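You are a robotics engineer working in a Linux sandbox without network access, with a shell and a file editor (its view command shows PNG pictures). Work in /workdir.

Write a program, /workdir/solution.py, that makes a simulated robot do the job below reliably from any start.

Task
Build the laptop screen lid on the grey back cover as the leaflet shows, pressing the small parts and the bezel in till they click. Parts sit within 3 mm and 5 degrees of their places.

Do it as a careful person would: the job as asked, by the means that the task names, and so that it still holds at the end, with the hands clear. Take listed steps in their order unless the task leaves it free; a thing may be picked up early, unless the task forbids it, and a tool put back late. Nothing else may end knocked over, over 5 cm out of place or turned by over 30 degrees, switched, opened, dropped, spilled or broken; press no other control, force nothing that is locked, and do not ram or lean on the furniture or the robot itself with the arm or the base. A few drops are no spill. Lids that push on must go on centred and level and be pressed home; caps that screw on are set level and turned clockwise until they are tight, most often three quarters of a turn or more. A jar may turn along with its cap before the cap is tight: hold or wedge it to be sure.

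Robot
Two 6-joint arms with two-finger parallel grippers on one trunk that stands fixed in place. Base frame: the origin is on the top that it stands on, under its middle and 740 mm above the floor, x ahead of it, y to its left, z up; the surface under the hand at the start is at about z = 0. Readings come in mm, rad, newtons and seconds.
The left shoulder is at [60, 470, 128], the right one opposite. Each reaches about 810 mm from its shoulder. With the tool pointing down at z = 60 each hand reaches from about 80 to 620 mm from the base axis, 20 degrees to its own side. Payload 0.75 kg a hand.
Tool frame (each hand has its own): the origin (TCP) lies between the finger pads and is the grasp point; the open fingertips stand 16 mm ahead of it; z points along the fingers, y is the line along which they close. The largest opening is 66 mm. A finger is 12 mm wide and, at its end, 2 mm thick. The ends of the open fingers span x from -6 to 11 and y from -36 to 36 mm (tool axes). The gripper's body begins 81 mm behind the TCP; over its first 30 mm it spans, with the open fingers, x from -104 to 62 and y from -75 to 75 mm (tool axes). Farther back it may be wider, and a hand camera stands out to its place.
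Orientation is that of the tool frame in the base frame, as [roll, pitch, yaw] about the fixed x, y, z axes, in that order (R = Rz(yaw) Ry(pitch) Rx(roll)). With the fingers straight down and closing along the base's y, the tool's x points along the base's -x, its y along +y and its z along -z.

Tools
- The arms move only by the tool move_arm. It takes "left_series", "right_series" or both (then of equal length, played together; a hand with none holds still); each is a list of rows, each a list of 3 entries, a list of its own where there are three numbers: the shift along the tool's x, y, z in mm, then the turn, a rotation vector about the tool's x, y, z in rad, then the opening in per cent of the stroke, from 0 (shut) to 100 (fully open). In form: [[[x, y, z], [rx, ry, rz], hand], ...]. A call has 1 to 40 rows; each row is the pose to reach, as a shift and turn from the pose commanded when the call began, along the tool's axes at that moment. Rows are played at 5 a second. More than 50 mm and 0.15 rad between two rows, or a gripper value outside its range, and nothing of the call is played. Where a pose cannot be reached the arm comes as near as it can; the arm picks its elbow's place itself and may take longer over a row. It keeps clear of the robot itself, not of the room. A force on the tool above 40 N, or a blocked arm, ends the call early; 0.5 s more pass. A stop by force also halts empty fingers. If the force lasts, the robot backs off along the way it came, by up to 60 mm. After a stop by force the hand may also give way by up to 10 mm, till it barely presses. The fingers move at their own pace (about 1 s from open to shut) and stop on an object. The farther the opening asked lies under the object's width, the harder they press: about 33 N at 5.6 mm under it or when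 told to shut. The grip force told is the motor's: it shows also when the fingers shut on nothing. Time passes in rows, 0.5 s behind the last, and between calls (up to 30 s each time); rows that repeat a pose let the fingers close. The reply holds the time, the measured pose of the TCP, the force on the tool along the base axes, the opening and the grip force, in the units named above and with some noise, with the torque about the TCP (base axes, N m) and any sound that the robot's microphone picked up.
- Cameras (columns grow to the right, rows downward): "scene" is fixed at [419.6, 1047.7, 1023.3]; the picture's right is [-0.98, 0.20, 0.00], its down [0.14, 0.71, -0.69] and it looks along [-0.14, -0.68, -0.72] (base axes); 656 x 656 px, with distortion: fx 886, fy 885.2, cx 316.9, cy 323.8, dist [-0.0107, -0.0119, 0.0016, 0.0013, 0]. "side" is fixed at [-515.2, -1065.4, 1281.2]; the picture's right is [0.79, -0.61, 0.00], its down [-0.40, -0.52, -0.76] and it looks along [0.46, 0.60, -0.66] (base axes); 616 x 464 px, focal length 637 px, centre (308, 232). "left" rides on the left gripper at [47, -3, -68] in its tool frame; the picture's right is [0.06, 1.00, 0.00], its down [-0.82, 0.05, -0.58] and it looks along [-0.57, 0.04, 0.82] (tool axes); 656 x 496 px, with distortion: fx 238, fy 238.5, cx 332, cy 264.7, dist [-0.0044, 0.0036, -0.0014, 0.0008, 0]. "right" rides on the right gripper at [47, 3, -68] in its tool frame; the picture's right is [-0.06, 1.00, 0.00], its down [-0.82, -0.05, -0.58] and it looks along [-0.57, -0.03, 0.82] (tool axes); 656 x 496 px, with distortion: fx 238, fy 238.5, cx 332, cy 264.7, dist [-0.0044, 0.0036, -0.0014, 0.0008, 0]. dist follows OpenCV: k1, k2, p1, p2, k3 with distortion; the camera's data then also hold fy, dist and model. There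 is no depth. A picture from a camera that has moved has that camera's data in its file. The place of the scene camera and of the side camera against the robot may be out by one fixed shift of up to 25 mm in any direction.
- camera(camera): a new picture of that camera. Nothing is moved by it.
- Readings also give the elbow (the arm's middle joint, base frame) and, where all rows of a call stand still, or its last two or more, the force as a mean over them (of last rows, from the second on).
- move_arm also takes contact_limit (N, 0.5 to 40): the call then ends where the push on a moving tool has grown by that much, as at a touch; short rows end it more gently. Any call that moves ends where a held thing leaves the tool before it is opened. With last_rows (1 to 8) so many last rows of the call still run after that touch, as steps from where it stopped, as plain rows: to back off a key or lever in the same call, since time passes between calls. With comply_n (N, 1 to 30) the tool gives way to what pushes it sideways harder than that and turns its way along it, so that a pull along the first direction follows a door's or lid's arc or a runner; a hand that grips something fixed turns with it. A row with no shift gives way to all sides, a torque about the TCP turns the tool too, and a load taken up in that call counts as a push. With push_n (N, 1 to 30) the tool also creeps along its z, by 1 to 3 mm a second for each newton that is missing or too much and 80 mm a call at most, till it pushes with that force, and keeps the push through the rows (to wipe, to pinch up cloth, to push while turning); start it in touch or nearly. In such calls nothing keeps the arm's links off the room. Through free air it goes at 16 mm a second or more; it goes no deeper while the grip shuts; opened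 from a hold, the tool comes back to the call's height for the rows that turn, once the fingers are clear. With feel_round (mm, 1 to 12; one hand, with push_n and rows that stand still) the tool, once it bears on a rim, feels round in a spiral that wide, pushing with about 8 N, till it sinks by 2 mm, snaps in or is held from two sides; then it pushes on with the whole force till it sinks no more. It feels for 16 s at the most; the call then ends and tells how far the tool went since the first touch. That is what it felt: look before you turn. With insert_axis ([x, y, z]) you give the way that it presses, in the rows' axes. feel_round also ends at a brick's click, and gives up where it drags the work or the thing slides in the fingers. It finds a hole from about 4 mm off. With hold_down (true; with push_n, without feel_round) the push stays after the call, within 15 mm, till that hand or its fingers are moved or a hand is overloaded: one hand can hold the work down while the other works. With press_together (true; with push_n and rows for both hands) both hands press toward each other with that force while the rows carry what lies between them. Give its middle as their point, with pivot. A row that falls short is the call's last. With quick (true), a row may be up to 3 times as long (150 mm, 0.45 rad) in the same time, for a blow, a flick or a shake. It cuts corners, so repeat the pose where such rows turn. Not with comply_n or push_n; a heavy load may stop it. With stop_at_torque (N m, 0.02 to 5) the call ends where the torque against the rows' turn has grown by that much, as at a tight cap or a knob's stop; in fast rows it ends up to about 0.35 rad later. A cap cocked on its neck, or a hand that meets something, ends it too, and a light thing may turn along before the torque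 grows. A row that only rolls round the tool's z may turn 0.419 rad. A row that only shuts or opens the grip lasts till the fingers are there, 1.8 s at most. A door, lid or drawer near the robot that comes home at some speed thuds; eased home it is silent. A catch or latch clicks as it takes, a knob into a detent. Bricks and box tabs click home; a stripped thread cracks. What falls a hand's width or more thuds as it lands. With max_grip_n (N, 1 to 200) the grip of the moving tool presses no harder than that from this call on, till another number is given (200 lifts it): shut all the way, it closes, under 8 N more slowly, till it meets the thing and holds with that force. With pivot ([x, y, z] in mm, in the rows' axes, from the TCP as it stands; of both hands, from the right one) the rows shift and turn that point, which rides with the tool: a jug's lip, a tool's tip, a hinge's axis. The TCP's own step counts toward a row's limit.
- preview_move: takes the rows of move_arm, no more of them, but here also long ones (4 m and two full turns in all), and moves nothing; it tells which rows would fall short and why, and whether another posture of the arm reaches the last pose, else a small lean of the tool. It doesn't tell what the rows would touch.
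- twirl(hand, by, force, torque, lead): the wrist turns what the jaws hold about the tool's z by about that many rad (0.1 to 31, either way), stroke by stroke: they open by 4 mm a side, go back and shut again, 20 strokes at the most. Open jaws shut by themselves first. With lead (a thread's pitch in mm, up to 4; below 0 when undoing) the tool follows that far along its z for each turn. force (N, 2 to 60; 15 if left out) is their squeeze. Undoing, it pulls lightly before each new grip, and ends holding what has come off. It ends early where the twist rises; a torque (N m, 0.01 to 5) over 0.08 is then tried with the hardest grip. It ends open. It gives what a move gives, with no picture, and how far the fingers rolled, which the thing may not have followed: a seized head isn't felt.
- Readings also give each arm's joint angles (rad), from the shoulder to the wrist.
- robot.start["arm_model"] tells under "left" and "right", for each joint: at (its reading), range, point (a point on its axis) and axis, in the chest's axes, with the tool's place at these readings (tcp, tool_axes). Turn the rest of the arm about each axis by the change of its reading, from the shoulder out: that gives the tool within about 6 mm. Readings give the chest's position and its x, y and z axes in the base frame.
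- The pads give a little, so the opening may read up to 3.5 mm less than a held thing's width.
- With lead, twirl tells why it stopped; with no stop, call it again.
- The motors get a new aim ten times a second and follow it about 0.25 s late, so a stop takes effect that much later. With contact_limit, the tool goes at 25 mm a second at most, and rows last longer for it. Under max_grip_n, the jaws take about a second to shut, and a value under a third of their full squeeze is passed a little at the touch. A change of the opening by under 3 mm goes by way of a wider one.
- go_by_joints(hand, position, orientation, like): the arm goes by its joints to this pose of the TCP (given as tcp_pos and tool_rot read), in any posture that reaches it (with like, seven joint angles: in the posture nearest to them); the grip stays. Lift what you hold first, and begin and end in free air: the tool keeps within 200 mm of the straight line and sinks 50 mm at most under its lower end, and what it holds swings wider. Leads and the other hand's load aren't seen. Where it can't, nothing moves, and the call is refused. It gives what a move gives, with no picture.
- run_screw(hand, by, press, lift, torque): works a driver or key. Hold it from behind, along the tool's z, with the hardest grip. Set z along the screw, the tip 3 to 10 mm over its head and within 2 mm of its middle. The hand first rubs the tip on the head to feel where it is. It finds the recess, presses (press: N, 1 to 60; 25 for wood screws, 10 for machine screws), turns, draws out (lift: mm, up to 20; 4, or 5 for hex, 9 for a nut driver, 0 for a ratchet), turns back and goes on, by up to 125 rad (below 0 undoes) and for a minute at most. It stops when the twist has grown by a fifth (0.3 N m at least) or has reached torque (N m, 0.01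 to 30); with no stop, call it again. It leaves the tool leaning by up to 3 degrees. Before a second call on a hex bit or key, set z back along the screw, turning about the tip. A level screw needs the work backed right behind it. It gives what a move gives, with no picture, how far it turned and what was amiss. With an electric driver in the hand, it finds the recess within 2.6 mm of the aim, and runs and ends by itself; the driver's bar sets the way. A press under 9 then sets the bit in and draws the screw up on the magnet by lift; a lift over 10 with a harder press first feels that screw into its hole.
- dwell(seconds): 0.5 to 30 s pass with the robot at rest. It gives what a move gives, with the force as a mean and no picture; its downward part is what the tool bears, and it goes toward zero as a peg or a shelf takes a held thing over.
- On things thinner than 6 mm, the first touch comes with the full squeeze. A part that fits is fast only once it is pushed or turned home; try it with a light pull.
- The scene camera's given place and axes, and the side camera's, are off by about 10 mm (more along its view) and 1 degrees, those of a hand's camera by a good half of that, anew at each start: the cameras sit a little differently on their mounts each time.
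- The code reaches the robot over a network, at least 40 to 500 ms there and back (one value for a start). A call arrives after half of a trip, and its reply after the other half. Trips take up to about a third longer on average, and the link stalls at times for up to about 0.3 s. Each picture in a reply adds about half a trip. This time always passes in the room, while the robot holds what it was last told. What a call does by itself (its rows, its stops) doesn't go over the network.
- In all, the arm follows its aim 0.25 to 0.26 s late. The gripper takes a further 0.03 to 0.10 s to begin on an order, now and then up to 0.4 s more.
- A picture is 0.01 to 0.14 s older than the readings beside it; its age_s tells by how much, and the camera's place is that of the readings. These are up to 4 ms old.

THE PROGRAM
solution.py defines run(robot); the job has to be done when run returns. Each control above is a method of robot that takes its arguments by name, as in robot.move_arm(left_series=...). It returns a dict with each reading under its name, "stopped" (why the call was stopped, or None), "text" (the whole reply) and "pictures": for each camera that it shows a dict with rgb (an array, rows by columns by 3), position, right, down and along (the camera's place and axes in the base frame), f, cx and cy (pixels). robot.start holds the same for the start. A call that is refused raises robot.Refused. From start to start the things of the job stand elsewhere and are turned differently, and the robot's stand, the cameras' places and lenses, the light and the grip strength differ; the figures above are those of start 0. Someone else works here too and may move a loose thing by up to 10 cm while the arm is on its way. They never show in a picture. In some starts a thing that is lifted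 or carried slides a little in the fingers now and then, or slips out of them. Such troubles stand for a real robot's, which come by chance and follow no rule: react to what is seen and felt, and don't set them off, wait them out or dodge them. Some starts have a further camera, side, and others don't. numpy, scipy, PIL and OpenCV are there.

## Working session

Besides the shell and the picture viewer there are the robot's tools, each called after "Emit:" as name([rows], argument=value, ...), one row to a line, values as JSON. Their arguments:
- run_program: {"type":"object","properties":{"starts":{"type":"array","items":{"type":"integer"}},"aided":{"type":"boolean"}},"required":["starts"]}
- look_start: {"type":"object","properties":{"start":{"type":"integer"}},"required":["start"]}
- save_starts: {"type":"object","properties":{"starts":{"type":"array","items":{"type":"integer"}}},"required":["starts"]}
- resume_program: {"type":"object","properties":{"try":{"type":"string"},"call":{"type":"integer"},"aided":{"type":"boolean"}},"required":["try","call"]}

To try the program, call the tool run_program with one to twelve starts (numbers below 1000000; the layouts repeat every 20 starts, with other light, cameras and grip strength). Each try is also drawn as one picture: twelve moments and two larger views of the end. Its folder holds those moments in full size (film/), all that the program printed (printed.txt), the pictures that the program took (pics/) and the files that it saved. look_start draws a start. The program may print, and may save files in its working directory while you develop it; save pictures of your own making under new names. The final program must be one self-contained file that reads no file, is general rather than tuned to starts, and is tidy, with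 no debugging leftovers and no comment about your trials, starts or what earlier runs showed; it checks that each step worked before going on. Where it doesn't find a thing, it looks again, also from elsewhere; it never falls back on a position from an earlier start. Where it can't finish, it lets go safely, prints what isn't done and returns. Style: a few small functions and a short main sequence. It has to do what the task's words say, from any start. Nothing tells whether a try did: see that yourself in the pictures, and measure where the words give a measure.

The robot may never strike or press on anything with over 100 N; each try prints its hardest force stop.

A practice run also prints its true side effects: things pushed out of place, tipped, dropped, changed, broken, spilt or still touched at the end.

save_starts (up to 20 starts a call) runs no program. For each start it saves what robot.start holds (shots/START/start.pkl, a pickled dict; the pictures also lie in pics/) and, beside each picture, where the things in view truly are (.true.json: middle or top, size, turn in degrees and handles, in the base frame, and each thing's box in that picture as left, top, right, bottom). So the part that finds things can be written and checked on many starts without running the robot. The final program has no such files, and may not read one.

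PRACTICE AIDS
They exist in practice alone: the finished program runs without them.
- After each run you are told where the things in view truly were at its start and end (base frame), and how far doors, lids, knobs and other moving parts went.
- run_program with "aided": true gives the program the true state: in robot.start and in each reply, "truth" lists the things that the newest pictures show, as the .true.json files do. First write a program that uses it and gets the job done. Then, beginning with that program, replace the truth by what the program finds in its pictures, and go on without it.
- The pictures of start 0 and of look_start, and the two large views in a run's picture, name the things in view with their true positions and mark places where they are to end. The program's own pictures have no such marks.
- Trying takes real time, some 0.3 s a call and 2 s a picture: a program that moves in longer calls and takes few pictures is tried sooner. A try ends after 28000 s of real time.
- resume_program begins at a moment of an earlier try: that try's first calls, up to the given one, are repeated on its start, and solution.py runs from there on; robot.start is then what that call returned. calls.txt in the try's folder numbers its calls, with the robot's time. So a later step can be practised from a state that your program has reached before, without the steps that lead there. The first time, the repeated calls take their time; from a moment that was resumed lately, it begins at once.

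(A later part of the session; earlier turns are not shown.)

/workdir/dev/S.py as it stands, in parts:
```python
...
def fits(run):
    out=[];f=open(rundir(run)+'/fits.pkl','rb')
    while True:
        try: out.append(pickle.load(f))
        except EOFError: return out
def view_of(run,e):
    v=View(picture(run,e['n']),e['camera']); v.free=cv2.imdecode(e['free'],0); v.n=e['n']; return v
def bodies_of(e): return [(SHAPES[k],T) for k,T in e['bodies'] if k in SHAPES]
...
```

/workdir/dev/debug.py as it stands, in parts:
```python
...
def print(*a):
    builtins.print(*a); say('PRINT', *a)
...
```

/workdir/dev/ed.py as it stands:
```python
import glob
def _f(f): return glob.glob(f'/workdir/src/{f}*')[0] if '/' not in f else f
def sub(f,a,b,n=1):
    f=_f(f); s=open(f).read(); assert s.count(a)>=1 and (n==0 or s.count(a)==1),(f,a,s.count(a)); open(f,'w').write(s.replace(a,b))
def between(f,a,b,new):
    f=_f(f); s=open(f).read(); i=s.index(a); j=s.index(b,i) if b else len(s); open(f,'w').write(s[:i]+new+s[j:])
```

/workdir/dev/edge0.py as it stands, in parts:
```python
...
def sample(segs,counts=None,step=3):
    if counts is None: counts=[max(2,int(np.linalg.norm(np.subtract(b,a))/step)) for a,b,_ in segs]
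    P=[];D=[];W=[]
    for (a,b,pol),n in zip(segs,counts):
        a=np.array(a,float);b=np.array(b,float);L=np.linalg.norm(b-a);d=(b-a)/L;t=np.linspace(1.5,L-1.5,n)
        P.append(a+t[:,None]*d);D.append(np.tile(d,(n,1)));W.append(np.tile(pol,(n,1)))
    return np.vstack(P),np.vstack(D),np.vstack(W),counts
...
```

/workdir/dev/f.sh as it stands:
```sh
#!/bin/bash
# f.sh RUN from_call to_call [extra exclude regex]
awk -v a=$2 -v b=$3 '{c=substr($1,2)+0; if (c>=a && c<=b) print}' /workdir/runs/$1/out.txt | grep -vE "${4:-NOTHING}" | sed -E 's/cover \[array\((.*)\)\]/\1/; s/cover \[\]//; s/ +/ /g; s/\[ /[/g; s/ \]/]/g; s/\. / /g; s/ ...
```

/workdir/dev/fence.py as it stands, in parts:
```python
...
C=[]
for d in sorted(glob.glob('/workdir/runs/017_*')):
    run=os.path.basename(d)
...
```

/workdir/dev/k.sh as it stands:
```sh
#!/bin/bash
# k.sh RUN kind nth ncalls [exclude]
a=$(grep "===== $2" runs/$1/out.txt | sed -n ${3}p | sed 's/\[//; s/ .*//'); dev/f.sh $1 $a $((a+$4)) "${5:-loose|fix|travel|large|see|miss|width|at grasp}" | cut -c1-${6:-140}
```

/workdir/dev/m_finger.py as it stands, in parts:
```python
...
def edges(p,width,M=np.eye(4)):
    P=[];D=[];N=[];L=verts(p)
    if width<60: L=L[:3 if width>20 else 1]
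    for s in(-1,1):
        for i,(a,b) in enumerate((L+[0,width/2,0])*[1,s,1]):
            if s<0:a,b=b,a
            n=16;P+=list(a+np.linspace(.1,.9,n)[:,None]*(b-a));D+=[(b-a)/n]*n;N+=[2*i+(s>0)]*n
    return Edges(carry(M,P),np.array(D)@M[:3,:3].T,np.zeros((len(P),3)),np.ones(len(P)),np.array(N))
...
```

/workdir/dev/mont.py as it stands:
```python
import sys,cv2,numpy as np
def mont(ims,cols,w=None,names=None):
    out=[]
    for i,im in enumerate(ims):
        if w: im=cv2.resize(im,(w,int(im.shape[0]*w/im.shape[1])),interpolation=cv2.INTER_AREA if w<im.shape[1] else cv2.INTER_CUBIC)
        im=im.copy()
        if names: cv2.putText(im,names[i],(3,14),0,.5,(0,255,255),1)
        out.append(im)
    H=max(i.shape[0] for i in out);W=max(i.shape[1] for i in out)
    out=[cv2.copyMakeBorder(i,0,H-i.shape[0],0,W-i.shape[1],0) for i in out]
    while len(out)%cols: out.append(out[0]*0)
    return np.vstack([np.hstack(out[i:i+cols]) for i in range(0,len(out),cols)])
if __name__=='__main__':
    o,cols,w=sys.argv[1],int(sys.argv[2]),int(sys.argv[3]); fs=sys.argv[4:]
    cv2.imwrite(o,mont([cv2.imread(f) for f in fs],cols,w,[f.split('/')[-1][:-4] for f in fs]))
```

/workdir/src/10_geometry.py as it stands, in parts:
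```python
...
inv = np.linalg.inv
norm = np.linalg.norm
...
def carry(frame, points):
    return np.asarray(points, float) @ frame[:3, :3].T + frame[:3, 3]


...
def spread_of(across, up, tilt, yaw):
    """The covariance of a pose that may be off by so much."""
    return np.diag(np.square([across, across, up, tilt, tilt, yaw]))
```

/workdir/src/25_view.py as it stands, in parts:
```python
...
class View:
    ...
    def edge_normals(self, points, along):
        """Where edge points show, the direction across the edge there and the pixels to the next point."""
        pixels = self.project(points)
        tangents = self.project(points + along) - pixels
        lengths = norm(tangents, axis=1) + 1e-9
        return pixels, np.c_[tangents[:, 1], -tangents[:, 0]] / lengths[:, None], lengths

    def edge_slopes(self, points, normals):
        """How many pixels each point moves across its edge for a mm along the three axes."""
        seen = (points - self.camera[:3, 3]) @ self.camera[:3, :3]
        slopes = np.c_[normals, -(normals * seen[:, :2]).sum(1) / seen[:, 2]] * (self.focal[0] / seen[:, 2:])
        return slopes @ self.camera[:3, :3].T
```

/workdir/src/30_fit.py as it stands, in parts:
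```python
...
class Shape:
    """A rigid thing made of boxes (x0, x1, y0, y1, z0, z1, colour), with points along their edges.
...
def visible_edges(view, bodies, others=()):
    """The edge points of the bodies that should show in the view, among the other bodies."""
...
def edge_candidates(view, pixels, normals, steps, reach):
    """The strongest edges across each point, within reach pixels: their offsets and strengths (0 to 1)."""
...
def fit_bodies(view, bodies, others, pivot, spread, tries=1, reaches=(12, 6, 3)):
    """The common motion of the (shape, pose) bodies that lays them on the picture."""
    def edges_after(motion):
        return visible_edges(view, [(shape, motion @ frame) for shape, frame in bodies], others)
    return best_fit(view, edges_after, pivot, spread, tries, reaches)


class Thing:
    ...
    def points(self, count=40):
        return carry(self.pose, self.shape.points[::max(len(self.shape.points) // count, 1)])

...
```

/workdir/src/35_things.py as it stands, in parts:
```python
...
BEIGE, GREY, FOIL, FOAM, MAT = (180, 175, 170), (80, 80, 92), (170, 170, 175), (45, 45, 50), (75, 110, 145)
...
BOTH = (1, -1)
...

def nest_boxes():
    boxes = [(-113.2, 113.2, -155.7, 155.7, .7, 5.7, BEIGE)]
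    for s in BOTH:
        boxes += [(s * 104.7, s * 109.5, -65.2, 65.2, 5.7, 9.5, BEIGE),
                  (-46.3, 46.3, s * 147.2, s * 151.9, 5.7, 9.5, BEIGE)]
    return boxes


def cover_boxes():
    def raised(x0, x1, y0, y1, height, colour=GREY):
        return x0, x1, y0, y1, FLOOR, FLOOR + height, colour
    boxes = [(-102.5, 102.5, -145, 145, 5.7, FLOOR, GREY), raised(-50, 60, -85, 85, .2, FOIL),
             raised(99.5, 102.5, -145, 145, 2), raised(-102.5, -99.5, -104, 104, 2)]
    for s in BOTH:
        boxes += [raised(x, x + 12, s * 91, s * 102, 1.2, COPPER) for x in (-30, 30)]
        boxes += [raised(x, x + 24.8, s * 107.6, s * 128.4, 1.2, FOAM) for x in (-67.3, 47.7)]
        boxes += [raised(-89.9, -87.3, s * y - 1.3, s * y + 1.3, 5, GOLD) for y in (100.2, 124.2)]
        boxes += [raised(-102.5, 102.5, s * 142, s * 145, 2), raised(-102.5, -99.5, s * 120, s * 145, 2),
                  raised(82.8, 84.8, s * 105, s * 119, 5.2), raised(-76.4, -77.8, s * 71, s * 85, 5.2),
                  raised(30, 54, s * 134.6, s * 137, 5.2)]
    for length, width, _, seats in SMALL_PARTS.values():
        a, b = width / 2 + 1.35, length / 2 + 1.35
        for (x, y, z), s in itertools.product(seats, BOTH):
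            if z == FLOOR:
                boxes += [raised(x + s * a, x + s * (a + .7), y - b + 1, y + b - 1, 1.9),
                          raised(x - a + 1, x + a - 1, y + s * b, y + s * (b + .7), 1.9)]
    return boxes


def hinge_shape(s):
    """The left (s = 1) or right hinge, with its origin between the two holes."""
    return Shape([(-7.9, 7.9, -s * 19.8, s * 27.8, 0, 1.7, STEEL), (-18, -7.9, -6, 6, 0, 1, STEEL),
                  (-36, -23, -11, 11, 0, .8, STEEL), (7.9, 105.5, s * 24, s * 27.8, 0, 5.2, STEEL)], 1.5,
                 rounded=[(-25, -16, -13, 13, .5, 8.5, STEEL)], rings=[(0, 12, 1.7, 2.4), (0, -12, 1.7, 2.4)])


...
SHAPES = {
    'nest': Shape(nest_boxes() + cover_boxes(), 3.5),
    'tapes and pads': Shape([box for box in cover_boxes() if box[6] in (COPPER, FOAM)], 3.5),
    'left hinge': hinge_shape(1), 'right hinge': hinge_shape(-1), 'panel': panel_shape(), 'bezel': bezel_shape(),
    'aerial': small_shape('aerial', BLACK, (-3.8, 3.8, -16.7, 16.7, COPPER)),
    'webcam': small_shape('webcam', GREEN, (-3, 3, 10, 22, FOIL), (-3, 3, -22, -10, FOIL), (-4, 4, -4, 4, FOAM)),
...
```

```bash
cd /workdir && python3 - <<'E'
import sys; sys.path.insert(0,'dev')
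from ed import *
between('35','def nest_boxes','def cover_boxes','')
sub('35','def hinge_shape(s):','''def nest_shape():
    """The nest with the cover in it. The slopes from its fences down to the cover show no edges."""
    boxes, slopes = [(-113.2, 113.2, -155.7, 155.7, .7, 5.7, BEIGE)], []
    for s in BOTH:
        boxes += [(s * 104.7, s * 109.5, -65.2, 65.2, 5.7, 9.5, BEIGE), (-46.3, 46.3, s * 147.2, s * 151.9, 5.7, 9.5, BEIGE)]
        slopes += [(s * 102.5, s * 104.7, -65.2, 65.2, 5.7, 9.4, GREY), (-46.3, 46.3, s * 145, s * 147.2, 5.7, 9.4, GREY)]
    return Shape(boxes + cover_boxes(), 3.5, rounded=slopes)


def hinge_shape(s):''')
sub('35',"Shape(nest_boxes() + cover_boxes(), 3.5)","nest_shape()")
E
cat > dev/edgestat.py <<'E'
from S import *
import random
S=SHAPES['nest']
# edge -> box, side
info=[]
for k in range(S.edge_numbers.max()+1):
    m=S.edge_numbers==k
    info.append((S.points[m].mean(0),S.along[m][0],S.sides[m][0],m.sum()) if m.any() else None)
stat=collections.defaultdict(list);scores=[]
random.seed(0)
for d in sorted(glob.glob('/workdir/runs/017_*')):
    run=os.path.basename(d);F=fits(run)
    E=[e for e in F if e['label']=='fix' and e['n']<640 and len(e['bodies'])<=9 and e['camera'][2,3]<190 and abs(carry(inv(e['bodies'][0][1]),e['camera'][:3,3])[:2]).max()<170]
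    for e in random.sample(E,min(len(E),int(sys.argv[1]))):
        try: v=view_of(run,e)
        except Exception: continue
        B=bodies_of(e);O=[(SHAPES[k],T) for k,T in e['others']]+[(SHAPES['mat'],B[0][1])]
        piv=carry(e['camera'],(0,0,90))
        f=fit_bodies(v,B,O,piv,spread_of(2,1,.008,.008),1,(8,4,3));scores.append(f.score)
        if f.score<.5: continue
        B=[(s,f.motion@T) for s,T in B]
        ed=visible_edges(v,B[:1],B[1:]+O)
        u,n,_=v.edge_normals(ed.points,ed.along);o,st=edge_candidates(v,u,n,ed.colour_steps,4)
        j=(st*np.exp(-o*o/8)).argmax(1);i=np.arange(len(j));o,st=o[i,j],st[i,j]
        sl=v.edge_slopes(ed.points,n)@B[0][1][:3,:3]
        for k in np.unique(ed.numbers):
            m=(ed.numbers==k)&(norm(sl,axis=1)>1.2)
            if m.sum()>=1: stat[k].append((ed.weights[m].sum(),(st*np.exp(-.5*(o/.8)**2))[m].mean(),st[m].mean(),np.average(o[m],weights=st[m]+1e-6),sl[m].mean(0)))
print(len(scores),np.round(np.percentile(scores,[5,25,50,75]),3).tolist())
pickle.dump((info,dict(stat)),open('/tmp/es.pkl','wb'))
rows=[]
for k,L in stat.items():
    w=np.array([l[0] for l in L]);hit=np.average([l[1] for l in L],weights=w);s=np.array([l[2] for l in L])
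    A=np.array([l[4] for l in L]);b=np.array([l[3] for l in L]);W=s
    x=np.linalg.solve(A.T@(A*W[:,None])+np.eye(3)*8,A.T@(W*b))
    rows.append((w.sum()*(1-hit),k,w.sum(),hit,np.average(s,weights=w),x,len(L)))
tot=sum(r[2] for r in rows)
for r in sorted(rows,key=lambda r:-r[0])[:int(sys.argv[2])]:
    p,a,sd,c=info[r[1]];print(p,'xyz'[abs(a).argmax()],sd.astype(int),f'share {100*r[2]/tot:.1f} hit {r[3]:.2f} str {r[4]:.2f}',r[5],r[6])
E
cd dev && time OMP_NUM_THREADS=1 python3 edgestat.py 25 40
```

```text
Traceback (most recent call last):
  File "/workdir/dev/edgestat.py", line 23, in <module>
    u,n,_=v.edge_normals(ed.points,ed.along);o,st=edge_candidates(v,u,n,ed.colour_steps,4)
                                                  ~~~~~~~~~~~~~~~^^^^^^^^^^^^^^^^^^^^^^^^^
  File "/workdir/src/30_fit.py", line 93, in edge_candidates
    profile = cv2.remap(view.smooth, where, None, cv2.INTER_LINEAR)
cv2.error: OpenCV(4.12.0) /io/opencv/modules/imgproc/src/imgwarp.cpp:1703: error: (-215:Assertion failed) !_map1.empty() in function 'remap'


real	0m12.651s
user	0m12.179s
sys	0m0.134s
```

```bash
cd /workdir/dev && sed -i 's/^        u,n,_=v.edge_normals(ed.points/        if len(ed.points)<3: continue\n&/' edgestat.py && time OMP_NUM_THREADS=1 python3 edgestat.py 30 36
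```

```text
360 [0.52, 0.626, 0.689, 0.752]
[113.2   0.    5.7] y [1 0 1] share 6.9 hit 0.78 str 0.96 [ 0.1 -0.  -0.4] 225
[-113.2    0.     0.7] y [-1  0 -1] share 2.6 hit 0.50 str 0.94 [0.3 0.  0.3] 45
[-113.2    0.     5.7] y [-1  0  1] share 4.7 hit 0.75 str 0.95 [-0.3  0.  -0.5] 200
[102.5   0.   11. ] y [1 0 1] share 3.9 hit 0.71 str 0.87 [ 0.1 -0.  -0.1] 226
[-50.    0.    9.2] y [-1  0  1] share 5.4 hit 0.82 str 0.93 [-0.   0.  -0.1] 256
[   0. -145.   11.] x [ 0 -1  1] share 2.8 hit 0.69 str 0.92 [ 0.  -0.  -0.4] 187
[-102.5    0.    11. ] y [-1  0  1] share 2.1 hit 0.60 str 0.89 [-0.2 -0.  -0.4] 181
[   0.  -155.7    5.7] x [ 0 -1  1] share 3.5 hit 0.78 str 0.92 [-0.  -0.1 -0.1] 184
[  0. 145.  11.] x [0 1 1] share 2.6 hit 0.71 str 0.92 [ 0.   0.1 -0.4] 187
[113.2   0.    0.7] y [ 1  0 -1] share 1.0 hit 0.30 str 0.84 [-0.6  0.   0.2] 39
[60.   0.   9.2] y [1 0 1] share 4.1 hit 0.83 str 0.94 [ 0.1  0.  -0. ] 213
[  0.  155.7   5.7] x [0 1 1] share 3.3 hit 0.81 str 0.94 [ 0.   0.1 -0.2] 177
[104.7   0.    9.5] y [-1  0  1] share 3.5 hit 0.84 str 0.98 [-0.  0.  0.] 175
[-104.7    0.     9.5] y [1 0 1] share 3.1 hit 0.84 str 0.98 [0. 0. 0.] 129
[  5.  -85.    9.2] x [ 0 -1  1] share 2.9 hit 0.84 str 0.93 [ 0.  0. -0.] 182
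[-50.   0.   9.] y [-1  0 -1] share 2.9 hit 0.85 str 0.94 [-0.  0.  0.] 122
[-102.5    0.     5.7] y [-1  0 -1] share 1.2 hit 0.66 str 0.93 [ 0.2 -0.  -0.2] 48
[60.  0.  9.] y [ 1  0 -1] share 3.2 hit 0.88 str 0.96 [ 0.1 -0.   0.1] 174
[  0. 142.  11.] x [ 0 -1  1] share 0.8 hit 0.63 str 0.95 [-0.   0.1  0.1] 156
[   0. -142.   11.] x [0 1 1] share 0.9 hit 0.66 str 0.96 [-0.   0.   0.1] 151
[   0.  -147.2    9.5] x [0 1 1] share 1.2 hit 0.78 str 0.94 [-0.  -0.1 -0.1] 97
[ 5.  85.   9.2] x [0 1 1] share 2.4 hit 0.90 str 0.96 [-0.  -0.  -0.1] 152
[-99.5   0.   11. ] y [1 0 1] share 0.8 hit 0.69 str 0.96 [-0.2  0.  -0.1] 107
[   0. -142.    9.] x [ 0  1 -1] share 0.8 hit 0.70 str 0.94 [ 0.   0.1 -0. ] 147
[ -54.9 -128.4   10.2] x [ 0 -1  1] share 0.6 hit 0.61 str 0.82 [0.  0.2 0.5] 119
[  0. 142.   9.] x [ 0 -1 -1] share 0.8 hit 0.69 str 0.91 [ 0.  -0.1  0. ] 149
[102.5   0.    5.7] y [ 1  0 -1] share 0.8 hit 0.70 str 0.93 [-0.   0.   0.1] 42
[-109.5    0.     9.5] y [-1  0  1] share 0.7 hit 0.69 str 0.94 [ 0.3 -0.   0.1] 62
[-99.5   0.    9. ] y [ 1  0 -1] share 0.8 hit 0.71 str 0.93 [0.1 0.  0.2] 98
[-102.5    0.     9. ] y [-1  0  1] share 0.7 hit 0.68 str 0.91 [-0.1 -0.  -0.3] 53
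[ -67.3 -118.    10.2] y [-1  0  1] share 0.5 hit 0.64 str 0.92 [-0.1  0.   0.4] 124
[85.5  0.  10.9] y [1 0 1] share 0.4 hit 0.49 str 0.86 [-0.1 -0.   0.3] 49
[  0.  147.2   9.5] x [ 0 -1  1] share 1.1 hit 0.83 str 0.95 [-0.   0.1 -0.1] 93
[-102.5 -132.5   11. ] y [-1  0  1] share 0.3 hit 0.49 str 0.90 [-0.3  0.  -0.7] 98
[-109.5    0.     5.7] y [-1  0 -1] share 0.3 hit 0.42 str 0.81 [0.3 0.  0. ] 27
[-54.9 128.4  10.2] x [0 1 1] share 0.5 hit 0.65 str 0.79 [ 0.  -0.2  0.5] 101
real	0m34.877s
user	0m34.247s
sys	0m0.407s
```

```bash
cd /workdir && python3 - <<'E'
import sys; sys.path.insert(0,'dev')
from ed import *
sub('35',"s * 128.4, 1.2, FOAM","s * 128.4, 1.6, FOAM")
E
for r in runs/017_*; do echo -n "${r#runs/017_}: "; grep -E "=====|heard|poke|press |TOUCH|PRINT" $r/out.txt | sed -E 's/.*===== (left |right )?(...).*/|\2/; s/.*heard: ([a-z, ]*).*/<\1>/; s/.*poke \[[^]]*\] ([0-9.]+).*/k\1/; s/.*press ([0-9.]+).*/p\1/; s/.*TOUCH.*//; s/.*PRINT.*/!/; s/snap/S/g; s/pop/P/g' | tr -d '\n' | cut -c1-520; echo; done
```

```text
start0: |hinp0p2<S>p0|hin<S>p0|aer<S>p0|aerp0p3p6<S>k0|micp0p3p6<S>k0|webp0p3p6<S>k0|catp0p3p6<S>k0|clip0<S>p3|cli<S>p0|panp0p3|bez!!p0p2p0p3k3k7k10k13k3k7k10k13k3k7k10k13k3k7k10k13!!!!!p0p3k3k7<S>k10|capp0p0p0p2p4k0k2k4k7k0k2k4k7k0k2k4k7!p0p0p0p0p2p4k0k2k4k7k0k2k4k7k0k2k4k7!!p0p2p4k0k2<S>k4|cap!!!!!!!!!!

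start1: |hinp0p2<S>p0|hinp0p2p0<S>p1.5|aerp0p3p6k0<S>k3|aerp0<S>p3|micp0p3p6k0<S>k3|webp0p3<S>p6<P><S>|catp0<S>p3|clip0<S>p3|clip0p3p6<S>k0|panp0p3|bez!p0p3k3k7<S>k10|cap!p0<S>p2|capp0p2p4k0k2<S>k4|bump0p0p0p0p3k0k3k6k10k0k3k6k10!p0p0p0p0!p0p2!p0p3k0k3k6k10k0<S>k3|bum!!!!!!!!!!

start10: |hinp0p2<S>p0|hin<S>p0|aerp0p3p6k0<S>k3|aerp0p3p6<S>k0|micp0p3p6<S>k0|webp0p0p3p6<S>k0|catp0p3p6<S>k0|clip0p3p6<S>k0|clip0<S>p3|panp0p3|bezp0p3k3k7k10k13k3k7k10k13k3k7k10k13k3k7k10k13!!p0p3k3<S>k7|capp0<S>p2|capp0<S>p2|bump0p3<S>k0|bump0p3k0k3<S>k6

start11: |hinp0p2<S>p0|hin<S>p0|aerp0p3p6<S>k0|aerp0p2p0p3p6<S>k0|micp0p3p6k0<S>k3|webp0p3p6k0<S>k3|cat<S>p0<S><P>|clip0p0p3p6k0<S>k3|clip0<S>p3|panp0p3|bezp0p0p3k3k7k10k13k3k7k10k13k3k7k10k13<P>k3k7k10k13!p0<S>p3<S>|cap<S, S>p0|capp0p2<S>p4|bump0<S>p3<P><S>k0|bum<S>p0

start12: |hin<S>p0<P><S>k0|hin<S>p0|aerp0p3p6k0<S>k3|aerp0<S>p3<P><S>k0|micp0p2p0p3p6<S>k0|webp0p0p3p6<S>k0|catp0p3p6<S>k0|clip0<S>p3|clip0p2p0<S>p3|pan!p0p2p0p0p0p3|bezp0p3k3<S>k7|capp0<S>p2|capp0<S>p2|bum<S>p0|bump0p3<S>k0

start13: |hinp0p2<S>p0|hin<S>p0|aer<S>p0|aerp0p3p6<S>k0|micp0p3p6<S>k0|webp0p3p6<S>k0|cat<S>p0|clip0p3p6<S>k0|clip0p3p6<S>k0|panp0p3|bezp0p3k3<S>k7|capp0<S>p2|capp0<S>p2|bum<S>p0<P><S>k0|bum<S>p0<P>k0<S>k3

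start15: |hinp0<S>p1.5|hin!p0p2p0p2!p0p2p0p1.5!<S>!!p0p2<P><S>p0p1.5k0k3k6k10k0k3k6k10!!p0p2<P>p0p1.5<S>k0k0k3k6k10!!p0p2!

start2: |hinp0<S>p1.5|hin!p0<S>p1.5|aerp0p3p6k0k3k6k10k0k3k6k10k0k3k6k10!!!<P>!!p0p3p6k0<S>k3|aerp0p2p0p2!!!!!!!!!!

start4: |hinp0p2<S>p0|hin<S>p0|aerp0p3p6<S>k0|aerp0p3p6<S>k0|micp0p3p6k0<S>k3|web<S>p0<P>k0<S>k3|catp0p3p6<S>k0|cli<S>p0|clip0p2!!!!!!!!!!

start5: |hin<S>p0|hinp0p2<S>p0|aerp0p3p6<S>k0|aerp0p3p6<S>k0|micp0p3p6k0<S>k3|webp0<P>p3<S>p6<P><S>k0k0k3k6k10k0k3k6k10!!!!!!<P><S>!!<P>!!

start7: |hinp0p2p0<S>p1.5|hin<S>p0|aerp0p3p6<S>k0|aerp0p3p6<S>k0|micp0p3p6k0k3<S>k6|webp0p3p6k0<S>k3|catp0<S>p3|clip0<S>p3|clip0<S>p3|panp0p3|bezp0p3k3<S>k7<P, P>k3k7k10k13k3k7k10k13k3k7k10k13!p0p3k3k7k10k13k3k7k10k13k3k7k10k13k3k7k10k13!p0p3k3k7k10<S, S>k13|capp0p2<S>p4|cap<S>p0|bump0p0p3<S>|bum<S>p0

start9: |hinp0<S>p1.5|hin!p0<S>p1.5|aerp0p3p6k0<S>k3|aerp0<S>p3|micp0p3p6k0<S>k3|webp0p3p6<S>k0|catp0<S>p3|cli<S>p0|clip0p3p6<S>k0|panp0p3|bezp0p3k3k7k10k13k3k7k10<S>k13|capp0p2p4<S>k0|capp0<S>p2|bump0p3k0k3k6k10k0k3k6k10!p0p3<S>k0|bum<S>p0<P><S>k0
```

```bash
cd /workdir && dev/k.sh 017_start7 bezel 1 75 "loose|fix|travel|large|see|width|at grasp" 150 | head -40; grep -n "heard" runs/017_start7/out.txt | sed -n 10,12p | cut -c1-200
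```

```text
[364] SITS panel 0.91 [1.3 -0.1 3.5 -1.9 0.1 0.2]
[364] TRUE panel [4 -1 12 0 0 0] tilt 0 [12.0, 34.0] est-true [0.3 0.9 3.5] [1., 0]
[364] ===== bezel
[364] == move bezel right 0.3 grasp [-86 0.5 6.7 0 10 -90] from [374.8 -396.9 11.7 0 -0 89.7] to [361.9 -32.7 9.1 0 0 -0.4]
[373] TRUE bezel [15 -365 40 0 0 90] tilt 0 [40.0, 49.0] est-true [0.4 0.6 0.9] 
[378] TRUE bezel [-1 1 29 0 0 0] tilt 1 [29.0, 42.0] est-true [-1.5 -0.6 1.1] [1., 0]
[384] TRUE bezel [1 0 15 0 0 0] tilt 1 [15.0, 27.0] est-true [-0.9 -0.5 0.1] [1., 0]
[384] miss [-0.1 0.5 -4 -0.4 0.6 -0.2]
[389] TRUE bezel [2 2 18 0 0 0] tilt 0 [18.0, 29.0] est-true [-1.2 -0.6 -1] [1., 0]
[389] miss [-0.8 -1.4 -5.9 -0.8 0.5 -0.1]
[390] press 0 [-0.2 -0.4 -0.2 -0 -0 0.1] [-2.5, -5.2, 1.0] 31.4
[392] TRUE bezel [1 0 9 0 0 0] tilt 1 [9.0, 22.0] est-true [-1.1 -0.6 1.5] [1., 0]
[392] TOUCH bezel [-0.1 -0.6 1.4 -0.8 -0.3 0.2]
[393] press 3 [0.1 -0.8 -0.4 -1 -0.3 0.2] [-2.9, -3.4, 6.1] 31.4
[397] SITS bezel 0.73 [-0.5 -0.8 1.4 0.2 -0.5 0.2]
[397] TRUE bezel [1 0 11 0 0 0] tilt 0 [11.0, 19.0] est-true [-1.5 -0.8 -0.5] [1., 0]
[402] poke [-86 0 18.1] 3 [0.3 0.2 -1.7 -0.2 -0.3 0.3] [-1.0, 0.0, 4.5]
[403] TEXT heard: snap
[403] poke [-86 0 18.1] 7 [0.1 0.6 -2.2 -0.2 -0.3 0.3] [-1.9, -4.1, 16.5]
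[405] TEXT heard: pop, pop
[405] TRUE bezel [0 0 10 0 0 0] tilt 0 [10.0, 20.0] est-true [-0.5 -0.8 0.5] [1., 0]
[410] poke [89 30 18.1] 3 [-1.4 -1.8 0.6 0.4 0.3 0.3] [-4.5, -5.0, 6.9]
[411] poke [89 30 18.1] 7 [-1.3 -1.1 -0.8 0.2 0.6 0.3] [-0.4, -1.6, 15.7]
[412] poke [89 30 18.1] 10 [1.3 2 -0.8 0.4 0.5 0.4] [2.7, 1.9, 18.2]
[413] poke [89 30 18.1] 13 [2 2.5 -1 0.5 0.5 0.4] [2.5, 2.5, 29.5]
[415] TRUE bezel [1 0 10 0 0 0] tilt 0 [10.0, 19.0] est-true [-1.5 -0.8 0.5] [1., 0]
[420] poke [0 137 18.1] 3 [0.5 -0.1 1.2 -0.2 -0.3 0.4] [-2.1, 2.3, 6.8]
[421] poke [0 137 18.1] 7 [0.7 -0.2 1 -0.1 -0.1 0.4] [-3.3, 4.0, 14.3]
[422] poke [0 137 18.1] 10 [1.2 -0.7 0.9 -0.1 -0.2 0.4] [-3.1, 3.0, 18.4]
[423] poke [0 137 18.1] 13 [1.3 -0.6 0.9 -0.2 -0.2 0.4] [-2.6, 2.5, 24.8]
[425] TRUE bezel [1 -1 10 0 0 -1] tilt 0 [10.0, 20.0] est-true [-1.5 0.2 0.5] [1., 0]
[431] poke [0 -137 18.1] 3 [0.2 0.2 2.5 -0.5 0 -0.1] [-2.9, -2.0, 10.9]
[432] poke [0 -137 18.1] 7 [0.5 0.5 2.2 -0.4 0 -0.1] [-1.0, -1.0, 14.0]
[433] poke [0 -137 18.1] 10 [0.4 0.4 1.7 -0.5 0.1 -0] [-2.6, -3.0, 17.9]
[434] poke [0 -137 18.1] 13 [0.5 0.5 1.6 -0.5 0.1 -0] [-4.1, -3.3, 24.4]
[436] TRUE bezel [1 0 10 0 0 -1] tilt 0 [10.0, 20.0] est-true [-1.5 -0.8 0.5] [1., 0]
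[436] PRINT the bezel did not click
[436] == move bezel right 6.3 grasp [-86 0 6 0 0 90] from [361.4 -33.5 10.5 0.2 -0.5 -0.1] to [361.9 -32.7 9.1 0 0 -0.4]
541:[403 751s]   TEXT heard: snap
543:[405 754s]   TEXT heard: pop, pop
705:[567 1010s]   TEXT heard: snap, snap
```

```bash
cd /workdir && ls runs/017_start7 runs/017_start7/pics | head -20; dev/f.sh 017_start7 437 570 "loose|fix|travel|large|see|width|at grasp|miss|poke" | cut -c1-150 | head -40
```

```text
runs/017_start7:
calls.txt
check.pkl
film
film.png
fits.pkl
out.txt
pics
printed.txt
settle.pkl
solution.py

runs/017_start7/pics:
000_left.json
000_left.png
000_right.json
000_right.png
000_scene.json
000_scene.png
000_side.json
[446] TRUE bezel [0 -1 36 0 0 0] tilt 0 [36.0, 47.0] est-true [-1.4 -0.3 -0.8] [1., 0]
[450] TRUE bezel [2 5 32 0 0 0] tilt 1 [32.0, 45.0] est-true [-0.2 -0.5 0.5] [1., 0]
[459] TRUE bezel [1 2 18 0 0 0] tilt 0 [18.0, 29.0] est-true [-1.3 0.8 -0.2] [1., 0]
[465] TRUE bezel [2 1 18 0 0 0] tilt 1 [18.0, 29.0] est-true [-1.2 -0.3 -0.4] [1., 0]
[472] TRUE bezel [3 1 18 0 0 0] tilt 1 [18.0, 30.0] est-true [-1.7 -0.5 0.4] [1., 0]
[476] TRUE bezel [1 2 16 0 0 0] tilt 1 [16.0, 28.0] est-true [-1.2 -0.4 0.3] [1., 0]
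[477] press 0 [-0.9 0 0.1 -0.2 -0.2 0.2] [-3.5, -4.7, 1.5] 31.2
[479] TRUE bezel [1 0 10 0 0 1] tilt 0 [10.0, 20.0] est-true [-1.7 0.1 -0.2] [1., 0]
[479] TOUCH bezel [-0.7 0.1 0.7 0.2 -0.2 0.3]
[480] press 3 [-0.5 0.6 -0.1 0.2 -0.2 0.3] [-0.2, 1.8, 7.2] 31.2
[484] SITS bezel 0.61 [-1 -0.9 2.1 -0.2 -0.2 0.2]
[484] TRUE bezel [1 1 10 0 0 1] tilt 0 [10.0, 20.0] est-true [-2 -1.9 1.2] [1., 0]
[494] TRUE bezel [1 1 10 0 0 1] tilt 0 [10.0, 20.0] est-true [-2 -1.9 1.2] [1., 1]
[503] TRUE bezel [0 1 10 0 0 1] tilt 0 [10.0, 20.0] est-true [-1 -1.9 1.2] [1., 1]
[514] TRUE bezel [1 0 11 0 0 0] tilt 0 [11.0, 19.0] est-true [-2 -0.9 0.2] [1., 0]
[524] TRUE bezel [1 0 11 0 0 0] tilt 0 [11.0, 19.0] est-true [-2 -0.9 0.2] [1., 1]
[524] PRINT the bezel did not click
[524] == move bezel left 4.6 grasp [-86 -0.5 6.7 0 -10 -90] from [360.9 -33.6 11.2 -0.2 -0.2 -0.2] to [361.9 -32.7 9.1 0 0 -0.4]
[538] TRUE bezel [2 0 39 0 0 0] tilt 0 [39.0, 49.0] est-true [-1.5 -2.1 -1.4] [1., 1]
[542] TRUE bezel [0 2 33 0 0 0] tilt 1 [33.0, 45.0] est-true [-1.6 0.4 0.1] [1., 1]
[548] TRUE bezel [1 -1 16 0 0 0] tilt 0 [16.0, 26.0] est-true [-1.1 -0.2 -1.4] [1., 1]
[551] TRUE bezel [2 -2 18 0 0 0] tilt 0 [18.0, 29.0] est-true [-1.9 0.7 -1.3] [1., 1]
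[552] press 0 [-0.5 -0.4 1.5 -0.6 0.3 -0.2] [0.2, -0.7, 0.9] 31.4
[554] TRUE bezel [1 0 11 0 0 0] tilt 1 [11.0, 23.0] est-true [-1.3 0.2 -0.7] [1., 1]
[554] TOUCH bezel [-0.3 0.2 1.2 0.1 0.3 -0]
[555] press 3 [-0.1 0.6 -1.7 0.3 0.3 0.1] [-1.8, 3.6, 5.2] 31.4
[559] SITS bezel 0.74 [-0.9 -0.5 0.1 -0.5 -0.3 -0.3]
[559] TRUE bezel [0 0 10 0 0 0] tilt 0 [10.0, 20.0] est-true [-0.9 -0.5 -0.8] [1., 1]
[567] TEXT heard: snap, snap
[569] TRUE bezel [1 1 9 0 0 0] tilt 0 [9.0, 18.0] est-true [-1.9 -1.5 0.2] [1., 1]
[569] ===== cap
[569] == move cap left 1.5 grasp [0 0 4.6 0 0 0] from [431 164.6 -1.4 -0.1 -0.1 63.2] to [252.4 80 12 0 0 -0.4]
```

```bash
cd /workdir && grep -E "loose|== move (clip|bezel|panel)|PRINT" runs/017_start4/out.txt | python3 -c "
import sys,re
last=None
for l in sys.stdin:
    if 'loose' in l:
        it=[x.strip() for x in l.split('] ',2)[2].split(';') if re.match(' ?(clip|long|short)',x)]
        k=[re.sub(r' -?\d+,-?\d+','',x).split('~')[0] for x in it]
        if k!=last: print(l.split()[0],'; '.join(it))
        last=k
    else: print(l[:75].rstrip())
" | head -48
```

```text
[60 clip -203,-113 1.7~2; long bar -17,498 1.2; short bar -69,-348 1.9; short bar -68,345 1.8; short bar 102,-369 1.6; short bar 103,344 1.6
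[65 178s] == move panel left 3.5 grasp [ 3.  85.3  7.   0.   0.   0. ] from
[283 555s] == move clip right 0.0 grasp [ 0.   0.   3.6  0.   0.  90. ] fro
[324 long bar -17,498 1.2; short bar -69,-348 1.9; short bar -69,346 1.8; short bar 102,346 1.7; short bar 102,-369 1.6
[343 long bar -17,498 1.2; short bar -70,-349 2.0; short bar 101,-347 1.9; short bar -69,346 1.8; short bar 102,346 1.7
[343 664s] == move bezel right 0.7 grasp [-86.   0.   6.   0.   0. -90.] fr
[405 long bar 101,-361 2.7; long bar -17,498 1.2; short bar -70,-349 2.0; short bar -68,341 1.8; short bar 103,340 1.7
[405 778s] PRINT no clip was found
[443 clip -65,-265 1.0~207; long bar 101,-364 2.7; long bar -17,498 1.2; short bar -70,-349 2.0; short bar -69,347 1.8; short bar 102,347 1.7
[443 849s] == move clip right 0.1 grasp [ 0.   0.   3.6  0.   0.  90. ] fro
[450 864s] PRINT the clip is not in the fingers as it should be
[454 870s] == move clip right 1.5 grasp [0.  0.  3.6 0.  0.  0. ] from [ 24
[456 874s] == move clip right 1.6 grasp [ 0.   0.   3.6  0.   0.  90. ] fro
[458 879s] == move clip right 1.5 grasp [0.  0.  3.6 0.  0.  0. ] from [ 24
[466 897s] PRINT the clip is not in the fingers as it should be
[470 904s] == move clip right 1.6 grasp [ 0.   0.   3.6  0.   0.  90. ] fro
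[472 906s] == move clip right 1.5 grasp [  0.    0.    3.6   0.    0.  180.
[474 910s] PRINT the clip is not where it was seen
[476 long bar 101,-364 2.7; long bar -17,498 1.2; short bar -70,-349 2.0; short bar -69,347 1.8; short bar 102,347 1.7
[537 long bar 100,-366 2.7; long bar -17,498 1.2; short bar -70,-349 2.0; short bar -68,342 1.9; short bar 103,340 1.7
[556 long bar 100,-363 2.9; long bar -17,498 1.2; short bar -70,-349 2.0; short bar -68,342 1.9; short bar 103,340 1.7
[556 1064s] PRINT no clip was found
[594 clip -65,-265 1.0~206; long bar 100,-366 2.9; long bar -17,498 1.2; short bar -70,-349 2.0; short bar -69,346 1.9; short bar 102,346 1.7
[594 1137s] == move clip right 1.6 grasp [ 0.   0.   3.6  0.   0.  90. ] fr
[598 1150s] PRINT the right arm was stopped: stopped in row 3 (right hand):
[599 1152s] == move clip right 1.6 grasp [  0.    0.    3.6   0.    0.  -90
[601 1159s] PRINT the clip is not where it was seen
[603 long bar 100,-366 2.9; long bar -17,498 1.2; short bar -70,-349 2.0; short bar -69,346 1.9; short bar 102,346 1.7
[683 1314s] PRINT no clip was found
[759 1465s] PRINT no clip was found
[760 1475s] PRINT not fitted: clip, panel, bezel, cap, cap, bumper, bumper
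```

```bash
cd /workdir/dev && time OMP_NUM_THREADS=1 python3 seated.py microphone catch 2>&1 | cut -c1-200 | head -30
```

```text
microphone 26 seat [0.01, 0.02, 0.73, 0.87, 0.9] gain [0.0, 0.0, 0.03, 0.42, 0.44] yaw [-1.54, -0.56, 0.12, 18.79, 19.61] xy [0.07, 0.11, 0.43, 6.74, 9.94]
    10 437 0.01 0.19 [ 8.1  5.8 -0.1  0.1  0.1 -1.5]
    11 485 0.01 0.14 [ 6.3 -1.5 -0.1  0.2  0.3  0.5]
    7 239 0.37 0.7 [-0.7  0.2  0.5  1.   0.4 17.6]
    7 247 0.33 0.75 [-1.1  0.3  0.6  1.1 -1.1 19.2]
    7 259 0.33 0.77 [-0.8  0.2  0.5  0.8  0.1 19.6]
    7 407 0.05 0.26 [ 6.7  1.4 -0.   0.   0.4 -0.1]
catch 3 seat [0.0, 0.0, 0.0, 0.0, 0.0] gain [0.13, 0.13, 0.16, 0.25, 0.26] yaw [-0.4, -0.4, -0.37, 0.52, 0.62] xy [5.23, 5.32, 6.16, 6.76, 6.83]
    10 437 0.0 0.13 [ 6.   1.3 -0.3 -0.1  0.5 -0.4]
    11 485 0.0 0.17 [ 6.8 -0.4 -0.1 -0.   0.9  0.6]
    9 413 0.0 0.26 [ 5.2 -0.6 -0.1  0.   0.4 -0.4]
real	0m14.496s
user	0m13.732s
sys	0m0.212s
```

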